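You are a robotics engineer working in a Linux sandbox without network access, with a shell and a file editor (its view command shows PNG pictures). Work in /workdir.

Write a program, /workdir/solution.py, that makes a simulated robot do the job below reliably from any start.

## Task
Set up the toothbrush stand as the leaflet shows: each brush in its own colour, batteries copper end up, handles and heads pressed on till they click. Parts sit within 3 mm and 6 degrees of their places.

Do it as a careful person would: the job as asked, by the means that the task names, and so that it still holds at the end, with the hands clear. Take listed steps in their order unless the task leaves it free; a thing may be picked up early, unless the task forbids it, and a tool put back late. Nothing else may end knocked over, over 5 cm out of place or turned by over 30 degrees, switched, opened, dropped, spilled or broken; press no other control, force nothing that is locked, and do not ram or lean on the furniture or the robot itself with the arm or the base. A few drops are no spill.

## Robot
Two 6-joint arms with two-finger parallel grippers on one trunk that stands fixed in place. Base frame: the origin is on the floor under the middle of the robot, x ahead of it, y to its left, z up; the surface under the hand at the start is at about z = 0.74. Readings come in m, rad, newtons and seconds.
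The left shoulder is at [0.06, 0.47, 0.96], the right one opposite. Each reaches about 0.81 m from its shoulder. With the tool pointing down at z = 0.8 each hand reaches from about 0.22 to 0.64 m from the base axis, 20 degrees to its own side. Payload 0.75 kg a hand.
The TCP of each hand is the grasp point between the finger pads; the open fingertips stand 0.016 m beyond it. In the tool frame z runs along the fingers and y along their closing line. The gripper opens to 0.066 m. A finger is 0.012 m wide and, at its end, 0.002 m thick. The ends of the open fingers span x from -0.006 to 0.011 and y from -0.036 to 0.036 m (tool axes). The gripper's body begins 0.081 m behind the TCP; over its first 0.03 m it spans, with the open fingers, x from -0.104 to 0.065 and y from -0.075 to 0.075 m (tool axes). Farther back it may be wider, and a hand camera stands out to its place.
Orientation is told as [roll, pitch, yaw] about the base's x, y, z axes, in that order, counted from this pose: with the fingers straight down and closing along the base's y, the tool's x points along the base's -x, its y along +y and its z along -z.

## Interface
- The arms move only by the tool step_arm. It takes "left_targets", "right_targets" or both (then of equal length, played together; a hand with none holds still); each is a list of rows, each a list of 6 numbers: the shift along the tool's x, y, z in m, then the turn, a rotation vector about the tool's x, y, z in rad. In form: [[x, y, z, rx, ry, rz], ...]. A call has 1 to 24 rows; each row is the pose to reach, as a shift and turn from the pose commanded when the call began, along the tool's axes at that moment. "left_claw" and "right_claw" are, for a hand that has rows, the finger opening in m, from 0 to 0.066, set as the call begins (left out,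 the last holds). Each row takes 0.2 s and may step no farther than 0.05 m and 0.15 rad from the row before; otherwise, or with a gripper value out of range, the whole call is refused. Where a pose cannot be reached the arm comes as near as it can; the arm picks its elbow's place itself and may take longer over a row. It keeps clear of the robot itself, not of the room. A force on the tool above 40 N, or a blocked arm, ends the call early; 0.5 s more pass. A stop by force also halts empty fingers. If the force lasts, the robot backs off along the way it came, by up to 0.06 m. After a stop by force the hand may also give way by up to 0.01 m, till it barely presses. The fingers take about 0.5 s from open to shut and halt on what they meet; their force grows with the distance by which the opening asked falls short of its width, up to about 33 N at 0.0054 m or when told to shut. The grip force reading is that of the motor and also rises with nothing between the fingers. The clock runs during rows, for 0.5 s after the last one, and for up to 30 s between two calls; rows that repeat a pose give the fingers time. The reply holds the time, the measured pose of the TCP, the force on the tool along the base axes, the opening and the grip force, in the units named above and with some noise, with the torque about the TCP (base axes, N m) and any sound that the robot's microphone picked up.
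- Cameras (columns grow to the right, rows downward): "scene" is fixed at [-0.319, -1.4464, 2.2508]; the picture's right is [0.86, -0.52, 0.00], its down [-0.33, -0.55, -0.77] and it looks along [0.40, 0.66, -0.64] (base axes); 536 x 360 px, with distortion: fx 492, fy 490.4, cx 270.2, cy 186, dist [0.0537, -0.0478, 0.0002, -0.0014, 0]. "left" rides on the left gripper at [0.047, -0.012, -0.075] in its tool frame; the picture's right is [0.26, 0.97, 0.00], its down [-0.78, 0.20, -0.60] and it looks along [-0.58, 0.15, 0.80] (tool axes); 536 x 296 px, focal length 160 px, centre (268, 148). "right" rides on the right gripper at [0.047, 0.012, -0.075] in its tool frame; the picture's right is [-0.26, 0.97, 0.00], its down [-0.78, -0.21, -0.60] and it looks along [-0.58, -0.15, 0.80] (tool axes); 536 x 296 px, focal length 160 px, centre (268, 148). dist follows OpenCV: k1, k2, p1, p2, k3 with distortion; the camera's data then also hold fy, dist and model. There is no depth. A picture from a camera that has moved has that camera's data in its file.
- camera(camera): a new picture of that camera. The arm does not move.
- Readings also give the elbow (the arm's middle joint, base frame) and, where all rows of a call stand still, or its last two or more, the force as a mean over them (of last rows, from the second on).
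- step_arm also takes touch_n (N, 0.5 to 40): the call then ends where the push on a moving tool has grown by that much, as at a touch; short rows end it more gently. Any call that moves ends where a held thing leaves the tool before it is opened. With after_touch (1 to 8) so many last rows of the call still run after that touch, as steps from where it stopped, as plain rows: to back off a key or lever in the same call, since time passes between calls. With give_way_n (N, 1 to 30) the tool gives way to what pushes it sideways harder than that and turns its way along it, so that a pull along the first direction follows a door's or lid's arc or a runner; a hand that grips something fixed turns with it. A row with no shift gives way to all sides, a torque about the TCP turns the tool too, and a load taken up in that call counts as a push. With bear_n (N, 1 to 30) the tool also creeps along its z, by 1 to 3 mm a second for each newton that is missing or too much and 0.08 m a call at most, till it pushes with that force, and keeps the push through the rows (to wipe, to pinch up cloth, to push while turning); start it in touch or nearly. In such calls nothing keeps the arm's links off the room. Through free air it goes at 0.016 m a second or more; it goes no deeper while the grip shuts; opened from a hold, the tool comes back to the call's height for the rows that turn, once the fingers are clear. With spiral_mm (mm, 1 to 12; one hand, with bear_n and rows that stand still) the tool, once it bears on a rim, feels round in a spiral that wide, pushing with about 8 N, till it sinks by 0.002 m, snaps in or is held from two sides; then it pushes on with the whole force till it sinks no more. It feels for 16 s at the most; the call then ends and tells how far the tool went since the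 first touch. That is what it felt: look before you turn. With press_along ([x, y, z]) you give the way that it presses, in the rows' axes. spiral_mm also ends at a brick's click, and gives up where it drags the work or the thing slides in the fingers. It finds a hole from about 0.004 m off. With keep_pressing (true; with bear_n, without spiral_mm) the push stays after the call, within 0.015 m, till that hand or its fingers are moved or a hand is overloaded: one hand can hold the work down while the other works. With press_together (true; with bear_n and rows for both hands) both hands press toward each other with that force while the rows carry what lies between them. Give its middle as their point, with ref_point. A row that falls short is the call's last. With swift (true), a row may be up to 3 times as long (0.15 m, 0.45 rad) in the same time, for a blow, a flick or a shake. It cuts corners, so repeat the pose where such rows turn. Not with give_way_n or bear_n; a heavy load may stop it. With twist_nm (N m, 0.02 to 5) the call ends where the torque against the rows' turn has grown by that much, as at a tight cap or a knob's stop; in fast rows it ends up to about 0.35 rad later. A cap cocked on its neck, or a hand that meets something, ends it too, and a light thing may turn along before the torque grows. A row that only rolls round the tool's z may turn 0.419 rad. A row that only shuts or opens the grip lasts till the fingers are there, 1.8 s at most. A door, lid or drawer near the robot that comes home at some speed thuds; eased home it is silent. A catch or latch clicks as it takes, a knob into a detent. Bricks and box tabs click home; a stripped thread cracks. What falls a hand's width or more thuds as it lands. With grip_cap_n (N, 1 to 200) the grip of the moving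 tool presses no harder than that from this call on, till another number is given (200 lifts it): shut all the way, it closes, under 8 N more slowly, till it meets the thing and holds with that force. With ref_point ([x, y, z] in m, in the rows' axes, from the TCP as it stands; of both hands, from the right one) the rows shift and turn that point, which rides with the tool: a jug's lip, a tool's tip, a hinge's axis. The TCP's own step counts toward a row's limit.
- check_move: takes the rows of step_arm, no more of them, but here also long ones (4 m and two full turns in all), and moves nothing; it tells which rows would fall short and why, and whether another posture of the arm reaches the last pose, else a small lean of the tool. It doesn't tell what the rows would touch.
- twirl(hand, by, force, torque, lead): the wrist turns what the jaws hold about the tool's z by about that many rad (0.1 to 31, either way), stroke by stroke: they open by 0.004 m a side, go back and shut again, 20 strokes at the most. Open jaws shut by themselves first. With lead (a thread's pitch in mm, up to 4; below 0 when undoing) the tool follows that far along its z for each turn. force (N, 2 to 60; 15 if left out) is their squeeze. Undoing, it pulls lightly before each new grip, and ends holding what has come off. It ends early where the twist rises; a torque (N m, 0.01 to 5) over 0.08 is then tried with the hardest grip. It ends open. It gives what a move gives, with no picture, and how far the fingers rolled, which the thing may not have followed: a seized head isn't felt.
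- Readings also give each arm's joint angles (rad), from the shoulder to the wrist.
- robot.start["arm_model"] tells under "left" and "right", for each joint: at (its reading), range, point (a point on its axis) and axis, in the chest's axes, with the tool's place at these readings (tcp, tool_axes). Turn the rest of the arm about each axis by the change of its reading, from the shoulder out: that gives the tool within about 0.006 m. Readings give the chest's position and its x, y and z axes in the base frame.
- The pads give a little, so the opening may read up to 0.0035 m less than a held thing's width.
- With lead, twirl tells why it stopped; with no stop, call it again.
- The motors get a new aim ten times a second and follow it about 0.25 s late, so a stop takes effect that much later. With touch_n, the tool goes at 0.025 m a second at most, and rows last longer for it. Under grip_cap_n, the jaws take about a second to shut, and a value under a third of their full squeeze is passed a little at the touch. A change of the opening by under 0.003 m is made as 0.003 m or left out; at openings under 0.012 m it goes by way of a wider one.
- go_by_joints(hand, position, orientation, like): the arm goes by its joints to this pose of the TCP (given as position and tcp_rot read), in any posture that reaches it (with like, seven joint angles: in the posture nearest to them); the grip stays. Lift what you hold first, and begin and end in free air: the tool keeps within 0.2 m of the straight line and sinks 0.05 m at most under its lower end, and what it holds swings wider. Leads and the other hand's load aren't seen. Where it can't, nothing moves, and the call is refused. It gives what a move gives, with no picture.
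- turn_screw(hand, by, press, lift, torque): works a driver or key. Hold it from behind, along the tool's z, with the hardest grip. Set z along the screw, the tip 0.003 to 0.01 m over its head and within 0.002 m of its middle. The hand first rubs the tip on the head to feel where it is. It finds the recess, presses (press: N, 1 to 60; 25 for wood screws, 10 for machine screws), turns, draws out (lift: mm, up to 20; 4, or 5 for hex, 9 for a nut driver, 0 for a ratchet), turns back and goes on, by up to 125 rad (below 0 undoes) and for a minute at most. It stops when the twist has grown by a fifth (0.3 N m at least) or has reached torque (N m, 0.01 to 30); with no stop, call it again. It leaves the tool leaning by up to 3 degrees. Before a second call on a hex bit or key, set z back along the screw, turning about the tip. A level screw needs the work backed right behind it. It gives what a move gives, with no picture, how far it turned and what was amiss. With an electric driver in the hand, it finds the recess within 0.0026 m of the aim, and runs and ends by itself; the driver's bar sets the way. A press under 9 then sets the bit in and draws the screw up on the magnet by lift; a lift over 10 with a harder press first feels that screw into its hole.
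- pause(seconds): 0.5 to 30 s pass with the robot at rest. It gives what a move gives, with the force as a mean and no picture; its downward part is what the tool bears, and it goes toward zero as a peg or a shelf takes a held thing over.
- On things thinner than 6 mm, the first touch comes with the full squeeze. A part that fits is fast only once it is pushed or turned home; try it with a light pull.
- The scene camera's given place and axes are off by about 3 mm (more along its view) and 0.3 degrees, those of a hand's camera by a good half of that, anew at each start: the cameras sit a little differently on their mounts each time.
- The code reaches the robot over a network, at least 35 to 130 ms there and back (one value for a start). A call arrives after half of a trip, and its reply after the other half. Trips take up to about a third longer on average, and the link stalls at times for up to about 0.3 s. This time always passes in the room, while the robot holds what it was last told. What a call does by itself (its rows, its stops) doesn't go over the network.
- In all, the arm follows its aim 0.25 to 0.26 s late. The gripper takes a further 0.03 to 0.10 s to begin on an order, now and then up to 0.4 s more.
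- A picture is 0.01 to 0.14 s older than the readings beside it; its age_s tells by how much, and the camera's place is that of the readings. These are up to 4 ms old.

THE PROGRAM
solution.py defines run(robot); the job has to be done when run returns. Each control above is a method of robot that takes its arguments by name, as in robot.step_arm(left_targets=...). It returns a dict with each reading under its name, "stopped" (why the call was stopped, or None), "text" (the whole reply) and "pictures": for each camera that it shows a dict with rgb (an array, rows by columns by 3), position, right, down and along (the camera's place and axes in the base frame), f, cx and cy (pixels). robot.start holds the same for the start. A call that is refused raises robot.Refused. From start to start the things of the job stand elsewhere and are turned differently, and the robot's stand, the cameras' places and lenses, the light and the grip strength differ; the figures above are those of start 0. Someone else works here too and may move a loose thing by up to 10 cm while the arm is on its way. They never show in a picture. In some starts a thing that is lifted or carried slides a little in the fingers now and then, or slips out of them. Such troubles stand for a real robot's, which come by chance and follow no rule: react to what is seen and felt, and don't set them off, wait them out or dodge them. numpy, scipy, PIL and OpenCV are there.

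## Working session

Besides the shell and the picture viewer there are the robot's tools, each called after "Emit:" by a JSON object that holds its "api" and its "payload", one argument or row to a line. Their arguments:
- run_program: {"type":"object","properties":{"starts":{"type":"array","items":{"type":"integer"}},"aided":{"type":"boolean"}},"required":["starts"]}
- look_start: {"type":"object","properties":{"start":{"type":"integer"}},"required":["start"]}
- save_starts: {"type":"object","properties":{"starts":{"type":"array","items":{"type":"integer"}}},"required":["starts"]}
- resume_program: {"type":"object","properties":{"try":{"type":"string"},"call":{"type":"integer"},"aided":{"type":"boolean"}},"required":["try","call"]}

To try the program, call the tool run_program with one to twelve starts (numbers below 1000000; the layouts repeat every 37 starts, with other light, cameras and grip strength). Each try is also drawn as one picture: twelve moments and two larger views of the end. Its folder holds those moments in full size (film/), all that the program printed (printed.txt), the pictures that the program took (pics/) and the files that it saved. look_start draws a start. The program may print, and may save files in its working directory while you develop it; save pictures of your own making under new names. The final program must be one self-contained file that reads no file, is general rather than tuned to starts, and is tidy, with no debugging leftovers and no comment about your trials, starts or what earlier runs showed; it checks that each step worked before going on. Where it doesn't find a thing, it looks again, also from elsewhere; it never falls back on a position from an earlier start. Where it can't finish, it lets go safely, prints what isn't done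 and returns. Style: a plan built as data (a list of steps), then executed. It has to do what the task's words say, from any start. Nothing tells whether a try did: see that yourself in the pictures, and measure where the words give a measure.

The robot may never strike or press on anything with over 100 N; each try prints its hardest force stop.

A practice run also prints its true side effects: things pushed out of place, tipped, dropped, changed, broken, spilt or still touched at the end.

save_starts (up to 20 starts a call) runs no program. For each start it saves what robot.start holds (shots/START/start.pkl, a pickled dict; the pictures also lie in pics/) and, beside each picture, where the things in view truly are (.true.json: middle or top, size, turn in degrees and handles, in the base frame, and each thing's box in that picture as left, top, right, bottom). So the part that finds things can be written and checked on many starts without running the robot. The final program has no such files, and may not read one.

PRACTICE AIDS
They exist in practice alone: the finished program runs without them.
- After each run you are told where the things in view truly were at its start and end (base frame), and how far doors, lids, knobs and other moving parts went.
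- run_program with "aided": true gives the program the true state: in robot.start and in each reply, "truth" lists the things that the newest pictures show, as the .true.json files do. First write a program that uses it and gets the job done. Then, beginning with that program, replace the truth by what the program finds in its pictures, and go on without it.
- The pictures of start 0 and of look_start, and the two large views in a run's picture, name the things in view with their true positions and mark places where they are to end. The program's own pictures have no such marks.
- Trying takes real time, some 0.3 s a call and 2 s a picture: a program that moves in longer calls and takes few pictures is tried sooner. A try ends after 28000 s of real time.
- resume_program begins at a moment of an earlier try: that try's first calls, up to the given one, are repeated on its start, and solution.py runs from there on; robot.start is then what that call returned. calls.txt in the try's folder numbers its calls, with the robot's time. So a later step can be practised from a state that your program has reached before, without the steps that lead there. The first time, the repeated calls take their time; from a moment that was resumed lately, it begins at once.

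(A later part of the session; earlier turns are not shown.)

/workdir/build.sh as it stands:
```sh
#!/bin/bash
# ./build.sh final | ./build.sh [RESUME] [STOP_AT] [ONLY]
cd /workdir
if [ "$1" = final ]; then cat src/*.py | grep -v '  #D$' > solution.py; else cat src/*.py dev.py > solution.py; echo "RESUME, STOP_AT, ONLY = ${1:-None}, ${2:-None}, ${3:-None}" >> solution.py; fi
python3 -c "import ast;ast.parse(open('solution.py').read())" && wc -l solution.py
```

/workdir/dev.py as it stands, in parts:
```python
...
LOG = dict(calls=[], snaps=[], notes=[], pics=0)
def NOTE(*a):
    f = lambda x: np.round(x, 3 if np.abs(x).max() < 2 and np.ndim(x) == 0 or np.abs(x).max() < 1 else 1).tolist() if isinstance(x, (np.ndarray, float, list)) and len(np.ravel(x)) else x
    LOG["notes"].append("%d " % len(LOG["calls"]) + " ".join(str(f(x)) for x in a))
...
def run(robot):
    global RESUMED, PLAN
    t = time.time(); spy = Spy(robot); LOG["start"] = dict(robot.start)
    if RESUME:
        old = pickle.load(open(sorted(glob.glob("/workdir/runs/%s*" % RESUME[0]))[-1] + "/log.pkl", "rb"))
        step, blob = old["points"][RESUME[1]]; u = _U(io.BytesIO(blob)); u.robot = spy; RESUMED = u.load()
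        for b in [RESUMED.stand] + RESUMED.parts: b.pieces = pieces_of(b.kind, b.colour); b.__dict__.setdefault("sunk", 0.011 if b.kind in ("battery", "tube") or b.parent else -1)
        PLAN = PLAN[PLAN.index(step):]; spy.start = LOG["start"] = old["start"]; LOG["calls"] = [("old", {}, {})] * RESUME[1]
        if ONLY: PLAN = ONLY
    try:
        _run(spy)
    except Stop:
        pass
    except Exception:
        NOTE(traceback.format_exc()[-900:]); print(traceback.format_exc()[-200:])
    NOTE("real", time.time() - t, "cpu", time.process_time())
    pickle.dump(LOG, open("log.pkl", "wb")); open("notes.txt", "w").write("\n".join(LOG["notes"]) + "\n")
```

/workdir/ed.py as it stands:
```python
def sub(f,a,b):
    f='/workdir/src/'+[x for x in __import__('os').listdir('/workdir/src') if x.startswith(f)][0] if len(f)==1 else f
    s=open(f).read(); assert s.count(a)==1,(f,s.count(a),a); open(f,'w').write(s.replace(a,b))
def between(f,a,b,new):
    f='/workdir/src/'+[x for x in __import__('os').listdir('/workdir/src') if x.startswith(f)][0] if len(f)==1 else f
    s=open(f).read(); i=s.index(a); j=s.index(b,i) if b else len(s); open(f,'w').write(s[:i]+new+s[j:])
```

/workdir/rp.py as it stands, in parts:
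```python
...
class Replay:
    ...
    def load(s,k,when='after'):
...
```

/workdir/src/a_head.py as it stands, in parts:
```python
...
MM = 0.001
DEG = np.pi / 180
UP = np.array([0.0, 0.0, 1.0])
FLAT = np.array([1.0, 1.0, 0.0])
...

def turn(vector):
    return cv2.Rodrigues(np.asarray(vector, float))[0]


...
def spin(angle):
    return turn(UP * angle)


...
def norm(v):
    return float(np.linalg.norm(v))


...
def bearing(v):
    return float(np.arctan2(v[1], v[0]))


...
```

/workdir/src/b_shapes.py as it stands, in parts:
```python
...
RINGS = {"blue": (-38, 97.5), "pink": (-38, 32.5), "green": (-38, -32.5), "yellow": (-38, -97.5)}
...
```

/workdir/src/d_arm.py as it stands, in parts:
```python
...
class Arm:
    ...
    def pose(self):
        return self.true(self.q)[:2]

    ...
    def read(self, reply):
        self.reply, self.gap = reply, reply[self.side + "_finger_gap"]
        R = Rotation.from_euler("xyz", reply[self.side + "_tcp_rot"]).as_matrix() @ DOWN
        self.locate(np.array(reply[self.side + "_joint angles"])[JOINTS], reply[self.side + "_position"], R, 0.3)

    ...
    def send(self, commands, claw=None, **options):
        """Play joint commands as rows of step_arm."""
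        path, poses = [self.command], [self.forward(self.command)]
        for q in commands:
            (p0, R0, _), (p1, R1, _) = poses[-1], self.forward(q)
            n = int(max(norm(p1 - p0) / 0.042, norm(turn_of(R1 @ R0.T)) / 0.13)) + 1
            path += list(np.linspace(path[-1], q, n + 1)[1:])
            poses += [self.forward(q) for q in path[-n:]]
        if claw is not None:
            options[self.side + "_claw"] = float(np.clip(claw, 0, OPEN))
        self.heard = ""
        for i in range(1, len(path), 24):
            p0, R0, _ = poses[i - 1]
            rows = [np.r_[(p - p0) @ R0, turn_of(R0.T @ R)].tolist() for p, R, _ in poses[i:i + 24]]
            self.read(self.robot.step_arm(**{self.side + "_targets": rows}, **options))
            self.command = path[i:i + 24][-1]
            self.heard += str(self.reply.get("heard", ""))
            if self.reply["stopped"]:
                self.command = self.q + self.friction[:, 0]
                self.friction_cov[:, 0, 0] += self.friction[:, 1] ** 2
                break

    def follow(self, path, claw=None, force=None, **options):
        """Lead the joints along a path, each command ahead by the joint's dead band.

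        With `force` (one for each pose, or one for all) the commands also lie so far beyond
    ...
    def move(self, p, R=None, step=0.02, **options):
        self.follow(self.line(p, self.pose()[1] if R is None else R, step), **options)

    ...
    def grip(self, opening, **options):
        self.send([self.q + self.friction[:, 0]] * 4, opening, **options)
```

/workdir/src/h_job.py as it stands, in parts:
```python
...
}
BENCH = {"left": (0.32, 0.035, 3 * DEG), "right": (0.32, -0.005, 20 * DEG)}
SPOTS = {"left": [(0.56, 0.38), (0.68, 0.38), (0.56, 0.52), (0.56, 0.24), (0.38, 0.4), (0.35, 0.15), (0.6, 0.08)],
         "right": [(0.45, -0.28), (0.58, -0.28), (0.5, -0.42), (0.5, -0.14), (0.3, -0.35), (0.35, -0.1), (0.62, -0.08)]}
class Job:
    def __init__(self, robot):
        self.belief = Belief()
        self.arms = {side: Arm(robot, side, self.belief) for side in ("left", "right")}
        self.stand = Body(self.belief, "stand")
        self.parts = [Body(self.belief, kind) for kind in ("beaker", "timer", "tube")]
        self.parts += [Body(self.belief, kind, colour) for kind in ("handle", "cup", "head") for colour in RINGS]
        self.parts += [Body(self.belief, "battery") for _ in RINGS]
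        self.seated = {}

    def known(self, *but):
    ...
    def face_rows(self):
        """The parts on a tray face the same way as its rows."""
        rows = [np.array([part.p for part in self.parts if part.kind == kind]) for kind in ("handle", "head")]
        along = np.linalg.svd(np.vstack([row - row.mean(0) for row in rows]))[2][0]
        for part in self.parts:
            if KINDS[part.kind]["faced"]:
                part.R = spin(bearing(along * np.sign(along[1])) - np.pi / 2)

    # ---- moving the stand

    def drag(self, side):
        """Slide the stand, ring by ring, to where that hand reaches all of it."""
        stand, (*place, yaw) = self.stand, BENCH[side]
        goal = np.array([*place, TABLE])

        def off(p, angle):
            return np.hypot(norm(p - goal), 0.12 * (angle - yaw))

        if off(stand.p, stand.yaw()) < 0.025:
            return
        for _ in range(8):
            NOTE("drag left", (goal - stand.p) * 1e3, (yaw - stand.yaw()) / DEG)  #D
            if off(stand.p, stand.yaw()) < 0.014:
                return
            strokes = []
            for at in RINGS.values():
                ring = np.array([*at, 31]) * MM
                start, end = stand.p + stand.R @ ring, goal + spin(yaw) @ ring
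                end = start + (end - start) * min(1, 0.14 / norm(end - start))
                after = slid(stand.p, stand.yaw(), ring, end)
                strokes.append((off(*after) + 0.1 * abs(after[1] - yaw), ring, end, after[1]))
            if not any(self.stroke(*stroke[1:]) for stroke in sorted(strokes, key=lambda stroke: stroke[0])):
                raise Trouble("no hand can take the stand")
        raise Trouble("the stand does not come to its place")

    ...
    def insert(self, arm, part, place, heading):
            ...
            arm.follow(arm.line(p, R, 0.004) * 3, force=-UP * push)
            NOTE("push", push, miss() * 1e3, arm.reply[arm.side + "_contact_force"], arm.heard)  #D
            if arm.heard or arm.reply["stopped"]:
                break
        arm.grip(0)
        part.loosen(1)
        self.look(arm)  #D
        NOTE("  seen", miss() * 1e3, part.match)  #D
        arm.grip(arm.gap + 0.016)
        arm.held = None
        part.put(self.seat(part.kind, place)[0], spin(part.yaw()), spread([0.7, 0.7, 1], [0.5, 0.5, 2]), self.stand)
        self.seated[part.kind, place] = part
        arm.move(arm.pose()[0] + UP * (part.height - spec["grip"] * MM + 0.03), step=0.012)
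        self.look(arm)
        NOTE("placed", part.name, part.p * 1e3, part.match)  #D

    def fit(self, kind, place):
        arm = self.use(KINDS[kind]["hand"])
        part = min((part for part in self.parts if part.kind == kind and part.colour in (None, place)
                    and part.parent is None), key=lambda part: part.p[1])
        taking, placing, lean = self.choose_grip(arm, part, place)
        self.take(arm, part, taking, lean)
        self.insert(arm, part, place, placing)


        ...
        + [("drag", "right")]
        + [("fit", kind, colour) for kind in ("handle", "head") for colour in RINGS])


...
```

View /workdir/v/a.png

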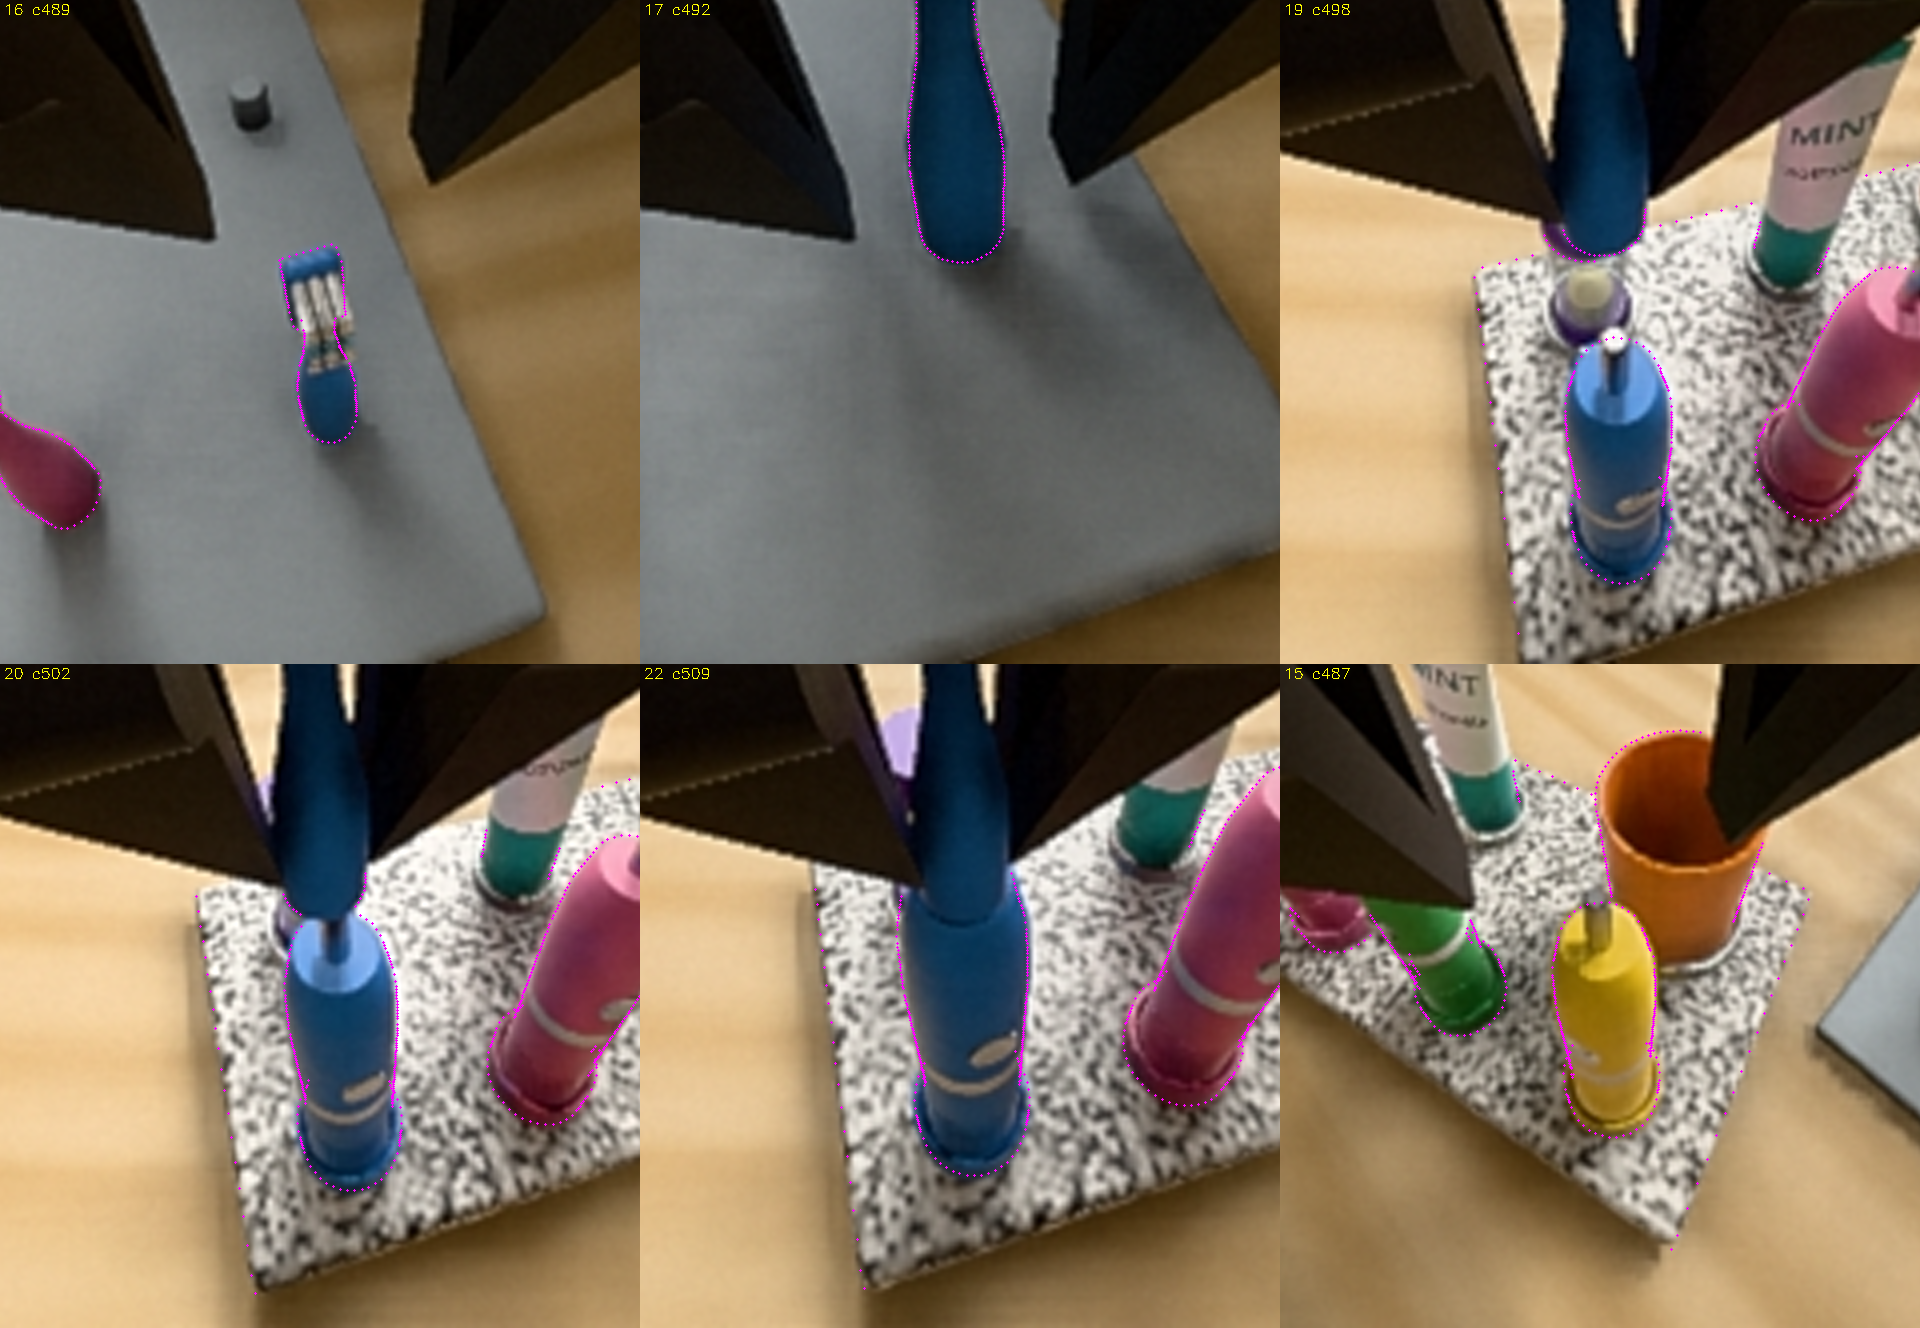

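```bash
cd /workdir && python3 - <<'E'
from ed import *
sub('a','''def turn(vector)''','''class Dropped(Trouble):
    """What the hand held has left it."""


def turn(vector)''')
sub('d','''                self.friction_cov[:, 0, 0] += self.friction[:, 1] ** 2
                break
''','''                self.friction_cov[:, 0, 0] += self.friction[:, 1] ** 2
                break
        if self.held and self.gap < 0.005:
            self.held.known, self.held.parent, self.held = False, None, None
            raise Dropped("something slipped from the %s hand" % self.side)
''')
sub('h','''BENCH = {"left": (0.32, 0.035, 3 * DEG), "right": (0.32, -0.005, 20 * DEG)}
''','')
sub('h','''        self.seated = {}
''','''        self.seated, self.bench = {}, {"left": (0.32, 0.04, 3 * DEG)}
''')
sub('h','''(*place, yaw) = self.stand, BENCH[side]''','''(*place, yaw) = self.stand, self.bench[side]''')
sub('h','''                part.R = spin(bearing(along * np.sign(along[1])) - np.pi / 2)
''','''                part.R = spin(bearing(along * np.sign(along[1])) - np.pi / 2)
        x, y, _ = rows[1][rows[1][:, 1].argmax()] + np.array([-48, 34, 0]) * MM  # the board's near corner
        self.bench["right"] = (0.318, max(y + 0.16 - 0.4 * (x - 0.318), -0.02), 22 * DEG)
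''')
sub('h','''        arm.grip(arm.gap + 0.016)
        arm.held = None
''','''        arm.held = None
        arm.grip(arm.gap + 0.016)
''')
sub('h','''        arm.move(arm.pose()[0] + UP * (part.height - spec["grip"] * MM + 0.03), step=0.012)
''','''        self.withdraw(arm, part)
''')
sub('h','''    def fit(self''','''    def withdraw(self, arm, part):
        """Lift the open fingers off a part; where the arm is too stretched for that, draw them back."""
        p, R = arm.pose()
        above = p * FLAT + UP * (part.pose()[0][2] + part.height + 0.03)
        if norm(above - 0.2 * R[:, 2] - arm.shoulder) > 0.575:
            above = p + UP * 0.012 - np.cross(R[:, 1], UP) * 0.04
        arm.move(above, step=0.012)

    def fit(self''')
sub('h','''+ [("fit", kind, colour) for kind in ("handle", "head") for colour in RINGS])''','''+ [("fit", kind, colour) for kind in ("handle", "head") for colour in RINGS]
        + [("use", "left")])''')
s=open('dev.py').read()
s=s.replace('''    NOTE("real",''','''    if "truth" in LOG["start"]:
        LOG["end"] = robot.camera(camera="scene")["truth"]; LOG["pics"] += 1
    NOTE("real",''')
open('dev.py','w').write(s)
E
cat > j.py <<'E'
"summary of runs: j.py RUN"
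import pickle,glob,sys,numpy as np,re,collections
def local(T):
    S=[t for t in T if 'stand' in t['name']]
    if not S: return 'no stand'
    S=S[0]; a=np.radians(S['yaw']+90); R=np.array([[np.cos(a),np.sin(a)],[-np.sin(a),np.cos(a)]]); out=collections.defaultdict(list)
    Z=dict(timer=798.5,tube=818.5,beaker=796.5,cup=777.5,battery=785,handle=842,head=913)
    for t in T:
        k=t['name'].split()[-1]
        if k not in Z: continue
        p=R@(np.array(t['centre'][:2])-S['centre'][:2])*1e3
        G={'timer':[(32,90)],'tube':[(32,5)],'beaker':[(32,-88)]}.get(k,[(-38,y) for y in (97.5,32.5,-32.5,-97.5)])
        d=min(np.hypot(*(p-g)) for g in G); dz=t['centre'][2]*1e3-Z[k]
        if d>60 and t['tilt']<5: continue
        out[k].append('%.1f'%d+('/%+d'%(t['yaw']-S['yaw']) if k in('tube','handle','head') else '')+('z%+.0f'%dz if abs(dz)>1.2 else '')+('t%d'%t['tilt'] if t['tilt']>1 else ''))
    return ' '.join(k+':'+','.join(v) for k,v in out.items())
for d in sorted(glob.glob('/workdir/runs/%s*'%sys.argv[1])):
    try: L=pickle.load(open(d+'/log.pkl','rb'))
    except Exception as e: print(d,e); continue
    N=L['notes']; print(d.split('/')[-1],L.get('step'),N[-1][:40],'|',open(d+'/printed.txt').read().strip()[-150:])
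    pk=[];cur=None
    for n in N:
        w=n.split()
        if w[1]=='==': cur=[w[3][:3] if w[2]=='fit' else w[2],0]; pk.append(cur)
        if w[1] in('hover','stroke'): cur[1]+=1
    print('   tries',' '.join('%s%d'%tuple(x) for x in pk if x[1]>1),'| held moved',' '.join('%s@%s'%(n.split()[-1],n.split()[0]) for n in N if ' moved ' in n and float(n.split()[-1])>=1.5))
    for n in N:
        if re.search('STOP|TEXT|HEARD (?!snap)|TROUBLE|Error',n): print('   ',n[:170])
    if 'end' in L: print('   ',local(L['end']))
    last={}
    for i,(n,k,r) in enumerate(L['calls'],1):
        for t in r.get('truth',[]):
            if t['name'].split()[-1] in ('stand','timer','tube','beaker','board') or 'tooth' not in t['name'] and 'brush' not in t['name'] and 'cup' not in t['name']:
                c=np.array(t['centre']); o=last.get(t['name'])
                step=[x for x in N if ' == ' in x and int(x.split()[0])<=i][-1]
                if o is not None and .008<np.linalg.norm(c-o[1])<.13 and t['name'].split()[-1] not in step and not('drag' in step) and not any(' == drag' in x and o[0]-70<int(x.split()[0])<i for x in N if 'stand' not in t['name'] and 'board' not in t['name']): print('    moved',t['name'],o[0],i,((c-o[1])*1e3).round(),step)
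                last[t['name']]=(i,c)
E
./build.sh
```

```text
1327 solution.py
```

Emit:
{"api": "run_program", "payload": {
  "starts": [1,2,3,4,5,6],
  "aided": true
}}

```text
start 1: the program ran to its end; ended at 866 s after 581 calls; force stops 0; side effects: none; picture: runs/018_start1/film.png
truly, at the start (base frame, m): toothbrush stand middle [0.607, 0.042, 0.755], turned -89.0 degrees; sand timer middle [0.761, 0.383, 0.79], turned -70.0 degrees; mint toothpaste tube middle [0.637, -0.272, 0.81], turned -89.0 degrees; rinsing beaker middle [0.721, 0.491, 0.788], turned -70.0 degrees; battery cup middle [0.648, 0.372, 0.769], turned -70.0 degrees; toothbrush battery middle [0.519, 0.461, 0.773], turned -70.0 degrees; battery cup middle [0.604, 0.492, 0.769], turned -70.0 degrees; toothbrush battery middle [0.541, 0.401, 0.773], turned -70.0 degrees; battery cup middle [0.67, 0.312, 0.769], turned -70.0 degrees; toothbrush battery middle [0.563, 0.341, 0.773], turned -70.0 degrees; battery cup middle [0.626, 0.432, 0.769], turned -70.0 degrees; toothbrush battery middle [0.585, 0.281, 0.773], turned -70.0 degrees; brush handle middle [0.531, -0.242, 0.8], turned -89.0 degrees; brush handle middle [0.533, -0.37, 0.8], turned -89.0 degrees; brush handle middle [0.531, -0.178, 0.8], turned -89.0 degrees; brush head middle [0.424, -0.243, 0.785], turned -89.0 degrees
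truly, at the end (base frame, m): toothbrush stand middle [0.316, -0.012, 0.755], turned -71.0 degrees; sand timer middle [0.317, 0.083, 0.798], turned -36.0 degrees; mint toothpaste tube middle [0.345, 0.002, 0.818], turned -72.0 degrees; rinsing beaker middle [0.373, -0.086, 0.796], turned -82.0 degrees; battery cup middle [0.249, 0.068, 0.777], turned -16.0 degrees; toothbrush battery middle [0.249, 0.069, 0.785], turned -86.0 degrees; battery cup middle [0.27, 0.006, 0.777], turned -83.0 degrees; toothbrush battery middle [0.27, 0.007, 0.785], turned -111.0 degrees; battery cup middle [0.291, -0.055, 0.777], turned -69.0 degrees; toothbrush battery middle [0.291, -0.055, 0.785], turned -94.0 degrees; battery cup middle [0.312, -0.117, 0.777], turned -98.0 degrees; toothbrush battery middle [0.216, -0.039, 0.747], turned -115.0 degrees; brush handle middle [0.249, 0.068, 0.842], turned -71.0 degrees; brush head middle [0.247, 0.067, 0.913], turned -69.0 degrees; brush handle middle [0.27, 0.006, 0.842], turned -72.0 degrees; brush head middle [0.268, 0.006, 0.913], turned -71.0 degrees
Not done: fit ['head', 'yellow'] the yellow head is not where it was

start 2: the program ran to its end; ended at 924 s after 595 calls; force stops 0; side effects: none; picture: runs/018_start2/film.png
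truly, at the start (base frame, m): toothbrush stand middle [0.536, 0.069, 0.755], turned -78.0 degrees; sand timer middle [0.712, 0.315, 0.79], turned -98.0 degrees; mint toothpaste tube middle [0.64, -0.28, 0.81], turned -90.0 degrees; rinsing beaker middle [0.727, 0.429, 0.788], turned -98.0 degrees; battery cup middle [0.607, 0.357, 0.769], turned -98.0 degrees; toothbrush battery middle [0.535, 0.496, 0.773], turned -98.0 degrees; battery cup middle [0.624, 0.484, 0.769], turned -98.0 degrees; toothbrush battery middle [0.526, 0.433, 0.773], turned -98.0 degrees; battery cup middle [0.598, 0.294, 0.769], turned -98.0 degrees; toothbrush battery middle [0.518, 0.369, 0.773], turned -98.0 degrees; battery cup middle [0.615, 0.421, 0.769], turned -98.0 degrees; toothbrush battery middle [0.509, 0.306, 0.773], turned -98.0 degrees; brush handle middle [0.535, -0.248, 0.8], turned -90.0 degrees; brush head middle [0.428, -0.376, 0.785], turned -90.0 degrees; brush handle middle [0.535, -0.376, 0.8], turned -90.0 degrees; brush head middle [0.428, -0.312, 0.785], turned -90.0 degrees
truly, at the end (base frame, m): toothbrush stand middle [0.319, -0.017, 0.755], turned -72.0 degrees; sand timer middle [0.322, 0.079, 0.798], turned -65.0 degrees; mint toothpaste tube middle [0.348, -0.002, 0.818], turned -71.0 degrees; rinsing beaker middle [0.375, -0.091, 0.796], turned -109.0 degrees; battery cup middle [0.253, 0.065, 0.777], turned -67.0 degrees; toothbrush battery middle [0.253, 0.065, 0.785], turned -83.0 degrees; battery cup middle [0.273, 0.002, 0.777], turned -108.0 degrees; toothbrush battery middle [0.274, 0.003, 0.785], turned -137.0 degrees; battery cup middle [0.294, -0.059, 0.777], turned -75.0 degrees; toothbrush battery middle [0.294, -0.059, 0.785], turned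 -112.0 degrees; battery cup middle [0.313, -0.122, 0.777], turned -92.0 degrees; toothbrush battery middle [0.313, -0.123, 0.785], turned -47.0 degrees; brush handle middle [0.253, 0.065, 0.842], turned -72.0 degrees; brush head middle [0.251, 0.064, 0.913], turned -70.0 degrees; brush handle middle [0.273, 0.002, 0.842], turned -72.0 degrees; brush head middle [0.271, 0.001, 0.913], turned -72.0 degrees

start 3: the program ran to its end; ended at 652 s after 437 calls; force stops 0; side effects: none; picture: runs/018_start3/film.png
truly, at the start (base frame, m): toothbrush stand middle [0.587, 0.05, 0.755], turned -80.0 degrees; sand timer middle [0.742, 0.313, 0.79], turned -100.0 degrees; mint toothpaste tube middle [0.64, -0.28, 0.81], turned -90.0 degrees; rinsing beaker middle [0.761, 0.426, 0.788], turned -100.0 degrees; battery cup middle [0.638, 0.359, 0.769], turned -100.0 degrees; toothbrush battery middle [0.571, 0.5, 0.773], turned -100.0 degrees; battery cup middle [0.659, 0.485, 0.769], turned -100.0 degrees; toothbrush battery middle [0.56, 0.437, 0.773], turned -100.0 degrees; battery cup middle [0.627, 0.296, 0.769], turned -100.0 degrees; toothbrush battery middle [0.549, 0.374, 0.773], turned -100.0 degrees; battery cup middle [0.649, 0.422, 0.769], turned -100.0 degrees; toothbrush battery middle [0.538, 0.311, 0.773], turned -100.0 degrees; brush handle middle [0.535, -0.248, 0.8], turned -90.0 degrees; brush head middle [0.428, -0.376, 0.785], turned -90.0 degrees; brush handle middle [0.535, -0.376, 0.8], turned -90.0 degrees; brush head middle [0.428, -0.312, 0.785], turned -90.0 degrees
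truly, at the end (base frame, m): toothbrush stand middle [0.315, -0.02, 0.755], turned -77.0 degrees; sand timer middle [0.326, 0.075, 0.798], turned -72.0 degrees; mint toothpaste tube middle [0.345, -0.007, 0.818], turned -77.0 degrees; rinsing beaker middle [0.365, -0.099, 0.796], turned -102.0 degrees; battery cup middle [0.256, 0.067, 0.777], turned -71.0 degrees; toothbrush battery middle [0.256, 0.067, 0.785], turned -104.0 degrees; battery cup middle [0.271, 0.003, 0.777], turned -85.0 degrees; toothbrush battery middle [0.271, 0.004, 0.785], turned -141.0 degrees; battery cup middle [0.286, -0.06, 0.777], turned -84.0 degrees; toothbrush battery middle [0.287, -0.059, 0.785], turned -142.0 degrees; battery cup middle [0.301, -0.123, 0.777], turned -101.0 degrees; toothbrush battery middle [0.3, -0.123, 0.785], turned -147.0 degrees; brush handle middle [0.535, -0.248, 0.8], turned -90.0 degrees; brush head middle [0.428, -0.376, 0.785], turned -90.0 degrees; brush handle middle [0.535, -0.376, 0.8], turned -90.0 degrees; brush head middle [0.428, -0.312, 0.785], turned -90.0 degrees
Not done: drag ['right'] the stand does not come to its place

start 4: the program ran to its end; ended at 344 s after 217 calls; force stops 0; side effects: none; picture: runs/018_start4/film.png
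truly, at the start (base frame, m): toothbrush stand middle [0.562, 0.061, 0.755], turned -80.0 degrees; sand timer middle [0.766, 0.356, 0.79], turned -89.0 degrees; mint toothpaste tube middle [0.64, -0.28, 0.81], turned -90.0 degrees; rinsing beaker middle [0.763, 0.471, 0.788], turned -89.0 degrees; battery cup middle [0.655, 0.381, 0.769], turned -89.0 degrees; battery cup middle [0.652, 0.509, 0.769], turned -89.0 degrees; toothbrush battery middle [0.563, 0.442, 0.773], turned -89.0 degrees; battery cup middle [0.656, 0.317, 0.769], turned -89.0 degrees; toothbrush battery middle [0.565, 0.379, 0.773], turned -89.0 degrees; battery cup middle [0.653, 0.445, 0.769], turned -89.0 degrees; toothbrush battery middle [0.567, 0.315, 0.773], turned -89.0 degrees; brush handle middle [0.535, -0.248, 0.8], turned -90.0 degrees; brush head middle [0.428, -0.376, 0.785], turned -90.0 degrees; brush handle middle [0.535, -0.376, 0.8], turned -90.0 degrees; brush head middle [0.428, -0.312, 0.785], turned -90.0 degrees; brush handle middle [0.535, -0.184, 0.8], turned -90.0 degrees
truly, at the end (base frame, m): toothbrush stand middle [0.325, 0.046, 0.755], turned -82.0 degrees; sand timer middle [0.344, 0.139, 0.798], turned -55.0 degrees; mint toothpaste tube middle [0.356, 0.055, 0.818], turned -82.0 degrees; rinsing beaker middle [0.368, -0.038, 0.796], turned -96.0 degrees; battery cup middle [0.655, 0.381, 0.769], turned -89.0 degrees; battery cup middle [0.652, 0.509, 0.769], turned -89.0 degrees; toothbrush battery middle [0.563, 0.442, 0.773], turned -89.0 degrees; battery cup middle [0.753, 0.337, 0.769], turned -84.0 degrees; brush handle middle [0.533, -0.248, 0.8], turned -90.0 degrees; brush head middle [0.426, -0.376, 0.785], turned -90.0 degrees; brush handle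 middle [0.533, -0.376, 0.8], turned -90.0 degrees; brush head middle [0.426, -0.312, 0.785], turned -90.0 degrees; brush handle middle [0.533, -0.312, 0.8], turned -90.0 degrees; brush head middle [0.427, -0.184, 0.785], turned -90.0 degrees; battery board middle [0.674, 0.413, 0.75], turned -89.0 degrees; toothbrush leaflet middle [0.805, 0.0, 0.873], turned -90.0 degrees
truly, parts that move: radiator bleed key turns from 0 (shut) to 90 (open) degrees: -0 at the start, -0 to -0 on the way, -0 at the end
Not done: fit ['cup', 'green'] the green cup is not where it was

start 5: the program ran to its end; ended at 835 s after 556 calls; force stops 0; side effects: none; picture: runs/018_start5/film.png
truly, at the start (base frame, m): toothbrush stand middle [0.574, 0.048, 0.755], turned -95.0 degrees; sand timer middle [0.757, 0.33, 0.79], turned -89.0 degrees; mint toothpaste tube middle [0.64, -0.28, 0.81], turned -90.0 degrees; rinsing beaker middle [0.756, 0.445, 0.788], turned -89.0 degrees; battery cup middle [0.647, 0.357, 0.769], turned -89.0 degrees; toothbrush battery middle [0.555, 0.484, 0.773], turned -89.0 degrees; battery cup middle [0.645, 0.485, 0.769], turned -89.0 degrees; toothbrush battery middle [0.556, 0.42, 0.773], turned -89.0 degrees; battery cup middle [0.647, 0.293, 0.769], turned -89.0 degrees; toothbrush battery middle [0.557, 0.356, 0.773], turned -89.0 degrees; battery cup middle [0.646, 0.421, 0.769], turned -89.0 degrees; toothbrush battery middle [0.557, 0.292, 0.773], turned -89.0 degrees; brush handle middle [0.535, -0.248, 0.8], turned -90.0 degrees; brush head middle [0.428, -0.376, 0.785], turned -90.0 degrees; brush handle middle [0.535, -0.376, 0.8], turned -90.0 degrees; brush head middle [0.428, -0.312, 0.785], turned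 -90.0 degrees
truly, at the end (base frame, m): toothbrush stand middle [0.321, -0.023, 0.755], turned -73.0 degrees; sand timer middle [0.326, 0.072, 0.798], turned -44.0 degrees; mint toothpaste tube middle [0.35, -0.009, 0.818], turned -73.0 degrees; rinsing beaker middle [0.376, -0.098, 0.796], turned -88.0 degrees; battery cup middle [0.257, 0.059, 0.777], turned -73.0 degrees; toothbrush battery middle [0.257, 0.058, 0.785], turned -91.0 degrees; battery cup middle [0.275, -0.003, 0.777], turned -87.0 degrees; toothbrush battery middle [0.276, -0.002, 0.785], turned -145.0 degrees; battery cup middle [0.295, -0.065, 0.777], turned -72.0 degrees; toothbrush battery middle [0.294, -0.065, 0.785], turned -119.0 degrees; battery cup middle [0.314, -0.128, 0.777], turned -118.0 degrees; brush handle middle [0.257, 0.058, 0.842], turned -73.0 degrees; brush head middle [0.255, 0.058, 0.913], turned -72.0 degrees; brush handle middle [0.275, -0.003, 0.842], turned -73.0 degrees; brush head middle [0.274, -0.004, 0.913], turned -72.0 degrees; brush handle middle [0.295, -0.065, 0.842], turned -73.0 degrees
Not done: fit ['head', 'yellow'] the yellow head is not where it was

start 6: the program ran to its end; ended at 399 s after 250 calls; force stops 0; side effects: none; picture: runs/018_start6/film.png
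truly, at the start (base frame, m): toothbrush stand middle [0.559, 0.034, 0.755], turned -86.0 degrees; sand timer middle [0.757, 0.388, 0.79], turned -69.0 degrees; mint toothpaste tube middle [0.64, -0.28, 0.81], turned -90.0 degrees; rinsing beaker middle [0.716, 0.496, 0.788], turned -69.0 degrees; battery cup middle [0.644, 0.375, 0.769], turned -69.0 degrees; toothbrush battery middle [0.515, 0.462, 0.773], turned -69.0 degrees; battery cup middle [0.599, 0.495, 0.769], turned -69.0 degrees; toothbrush battery middle [0.537, 0.403, 0.773], turned -69.0 degrees; battery cup middle [0.667, 0.315, 0.769], turned -69.0 degrees; toothbrush battery middle [0.56, 0.343, 0.773], turned -69.0 degrees; battery cup middle [0.622, 0.435, 0.769], turned -69.0 degrees; toothbrush battery middle [0.583, 0.283, 0.773], turned -69.0 degrees; brush handle middle [0.535, -0.248, 0.8], turned -90.0 degrees; brush head middle [0.428, -0.376, 0.785], turned -90.0 degrees; brush handle middle [0.535, -0.376, 0.8], turned -90.0 degrees; brush head middle [0.428, -0.312, 0.785], turned -90.0 degrees
truly, at the end (base frame, m): toothbrush stand middle [0.33, 0.041, 0.755], turned -82.0 degrees; sand timer middle [0.35, 0.135, 0.798], turned -61.0 degrees; mint toothpaste tube middle [0.361, 0.051, 0.818], turned -82.0 degrees; rinsing beaker middle [0.372, -0.041, 0.796], turned -92.0 degrees; battery cup middle [0.598, 0.405, 0.769], turned -72.0 degrees; toothbrush battery middle [0.515, 0.462, 0.773], turned -69.0 degrees; battery cup middle [0.288, 0.069, 0.777], turned -91.0 degrees; toothbrush battery middle [0.537, 0.403, 0.773], turned -69.0 degrees; battery cup middle [0.296, 0.004, 0.777], turned -91.0 degrees; toothbrush battery middle [0.56, 0.343, 0.773], turned -69.0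 degrees; battery cup middle [0.305, -0.06, 0.777], turned -106.0 degrees; toothbrush battery middle [0.583, 0.283, 0.773], turned -69.0 degrees; brush handle middle [0.535, -0.248, 0.8], turned -90.0 degrees; brush head middle [0.428, -0.376, 0.785], turned -90.0 degrees; brush handle middle [0.535, -0.376, 0.8], turned -90.0 degrees; brush head middle [0.428, -0.312, 0.785], turned -90.0 degrees
Not done: fit ['cup', 'blue'] the blue cup is not where it was
```

```bash
cd /workdir && python3 j.py 018
```

```text
018_start1 ('fit', 'head', 'yellow') 580 real 721.5 cpu 41.0 | Not done: fit ['head', 'yellow'] the yellow head is not where it was
   tries drag3 drag3 | held moved 2.2@73 2.7@128 1.683@152 3.6@155 2.8@210 10.8@260 10.1@283 9.0@286 1.917@309 1.906@312 1.901@340
    timer:0.5 tube:1.2/-1 beaker:2.3 cup:0.7,0.6,0.4,0.5 battery:1.4,0.8,0.4,70.1z-38t90 handle:0.7/+0,0.6/-1 head:1.6/+2,1.5/+0
018_start2 ('use', 'left') 594 real 736.6 cpu 40.9 | 
   tries drag3 tub4 han5 | held moved 3.0@70 5.7@141 1.581@167 3.2@238 3.0@241 1.984@264 2.1@289 1.872@292 7.1@340 3.7@343 1.575@553
    timer:0.6 tube:0.4/+1 beaker:1.6 cup:1.0,0.2,1.3,0.5 battery:1.0,1.4,1.3,1.5 handle:1.0/+0,0.2/+0 head:1.7/+2,2.2/+0
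018_start3 ('drag', 'right') 436 real 502.9 cpu 40.5 | Not done: drag ['right'] the stand does not come to its place
   tries drag3 drag8 | held moved 1.818@126 3.7@157 3.7@178 3.1@230 9.2@255 8.9@258 7.6@280 5.8@283 7.7@305 8.3@308 2.1@332 2.4@335
    371 TEXT arm can: row 1 (row 1: the arm would meet the robot's body; short by 0.007 m and 0.017 rad) right_position: [0.287, -0.4486, 1.002] right_tc
    381 TEXT arm can: row 1 (row 1: the arm would meet the robot's body; short by 0.007 m and 0.017 rad) right_position: [0.287, -0.4486, 1.002] right_tc
    391 TEXT arm can: row 1 (row 1: the arm would meet the robot's body; short by 0.008 m and 0.017 rad) right_position: [0.287, -0.4486, 1.002] right_tc
    403 TEXT arm can: row 1 (row 1: the arm would meet the robot's body; short by 0.004 m and 0.0 rad) right_position: [0.287, -0.4486, 1.002] right_tcp_
    415 TEXT arm can: row 1 (row 1: the arm would meet the robot's body; short by 0.005 m and 0.0 rad) right_position: [0.287, -0.4486, 1.002] right_tcp_
    431 TEXT arm can: row 1 (row 1: the arm would meet the robot's body; short by 0.006 m and 0.0 rad) right_position: [0.287, -0.4486, 1.002] right_tcp_
    timer:0.1 tube:0.9/+0 beaker:1.1 cup:0.5,0.4,0.7,1.2 battery:0.5,0.9,2.1,0.6
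018_start4 ('fit', 'cup', 'green') 216 real 225.2 cpu 17.5 | Not done: fit ['cup', 'green'] the green cup is not where it was
   tries drag3 tim9 | held moved 3.4@105 2.5@171 2.4@197
    timer:0.6 tube:0.4/+0 beaker:1.6
018_start5 ('fit', 'head', 'yellow') 555 real 660.7 cpu 39.0 | Not done: fit ['head', 'yellow'] the yellow head is not where it was
   tries drag2 drag2 han2 | held moved 5.1@68 1.598@95 3.7@121 2.6@149 2.4@174 2.4@177 2.2@227 1.625@247 2.4@250 1.918@273 8.6@325 3.5@328 2.9@425 1.899@482 1.505@511
    timer:0.8 tube:0.2/+0 beaker:1.3 cup:0.9,0.2,0.9,1.1 battery:1.4,1.3,0.3 handle:1.4/+0,0.2/+0,0.9/+0 head:1.6/+1,1.5/+1
018_start6 ('fit', 'cup', 'blue') 249 real 258.8 cpu 22.6 | Not done: fit ['cup', 'blue'] the blue cup is not where it was
   tries drag4 tub4 | held moved 5.5@105 2.9@135
    timer:0.9 tube:0.6/+0 beaker:2.1 cup:1.1,1.0,1.3
```

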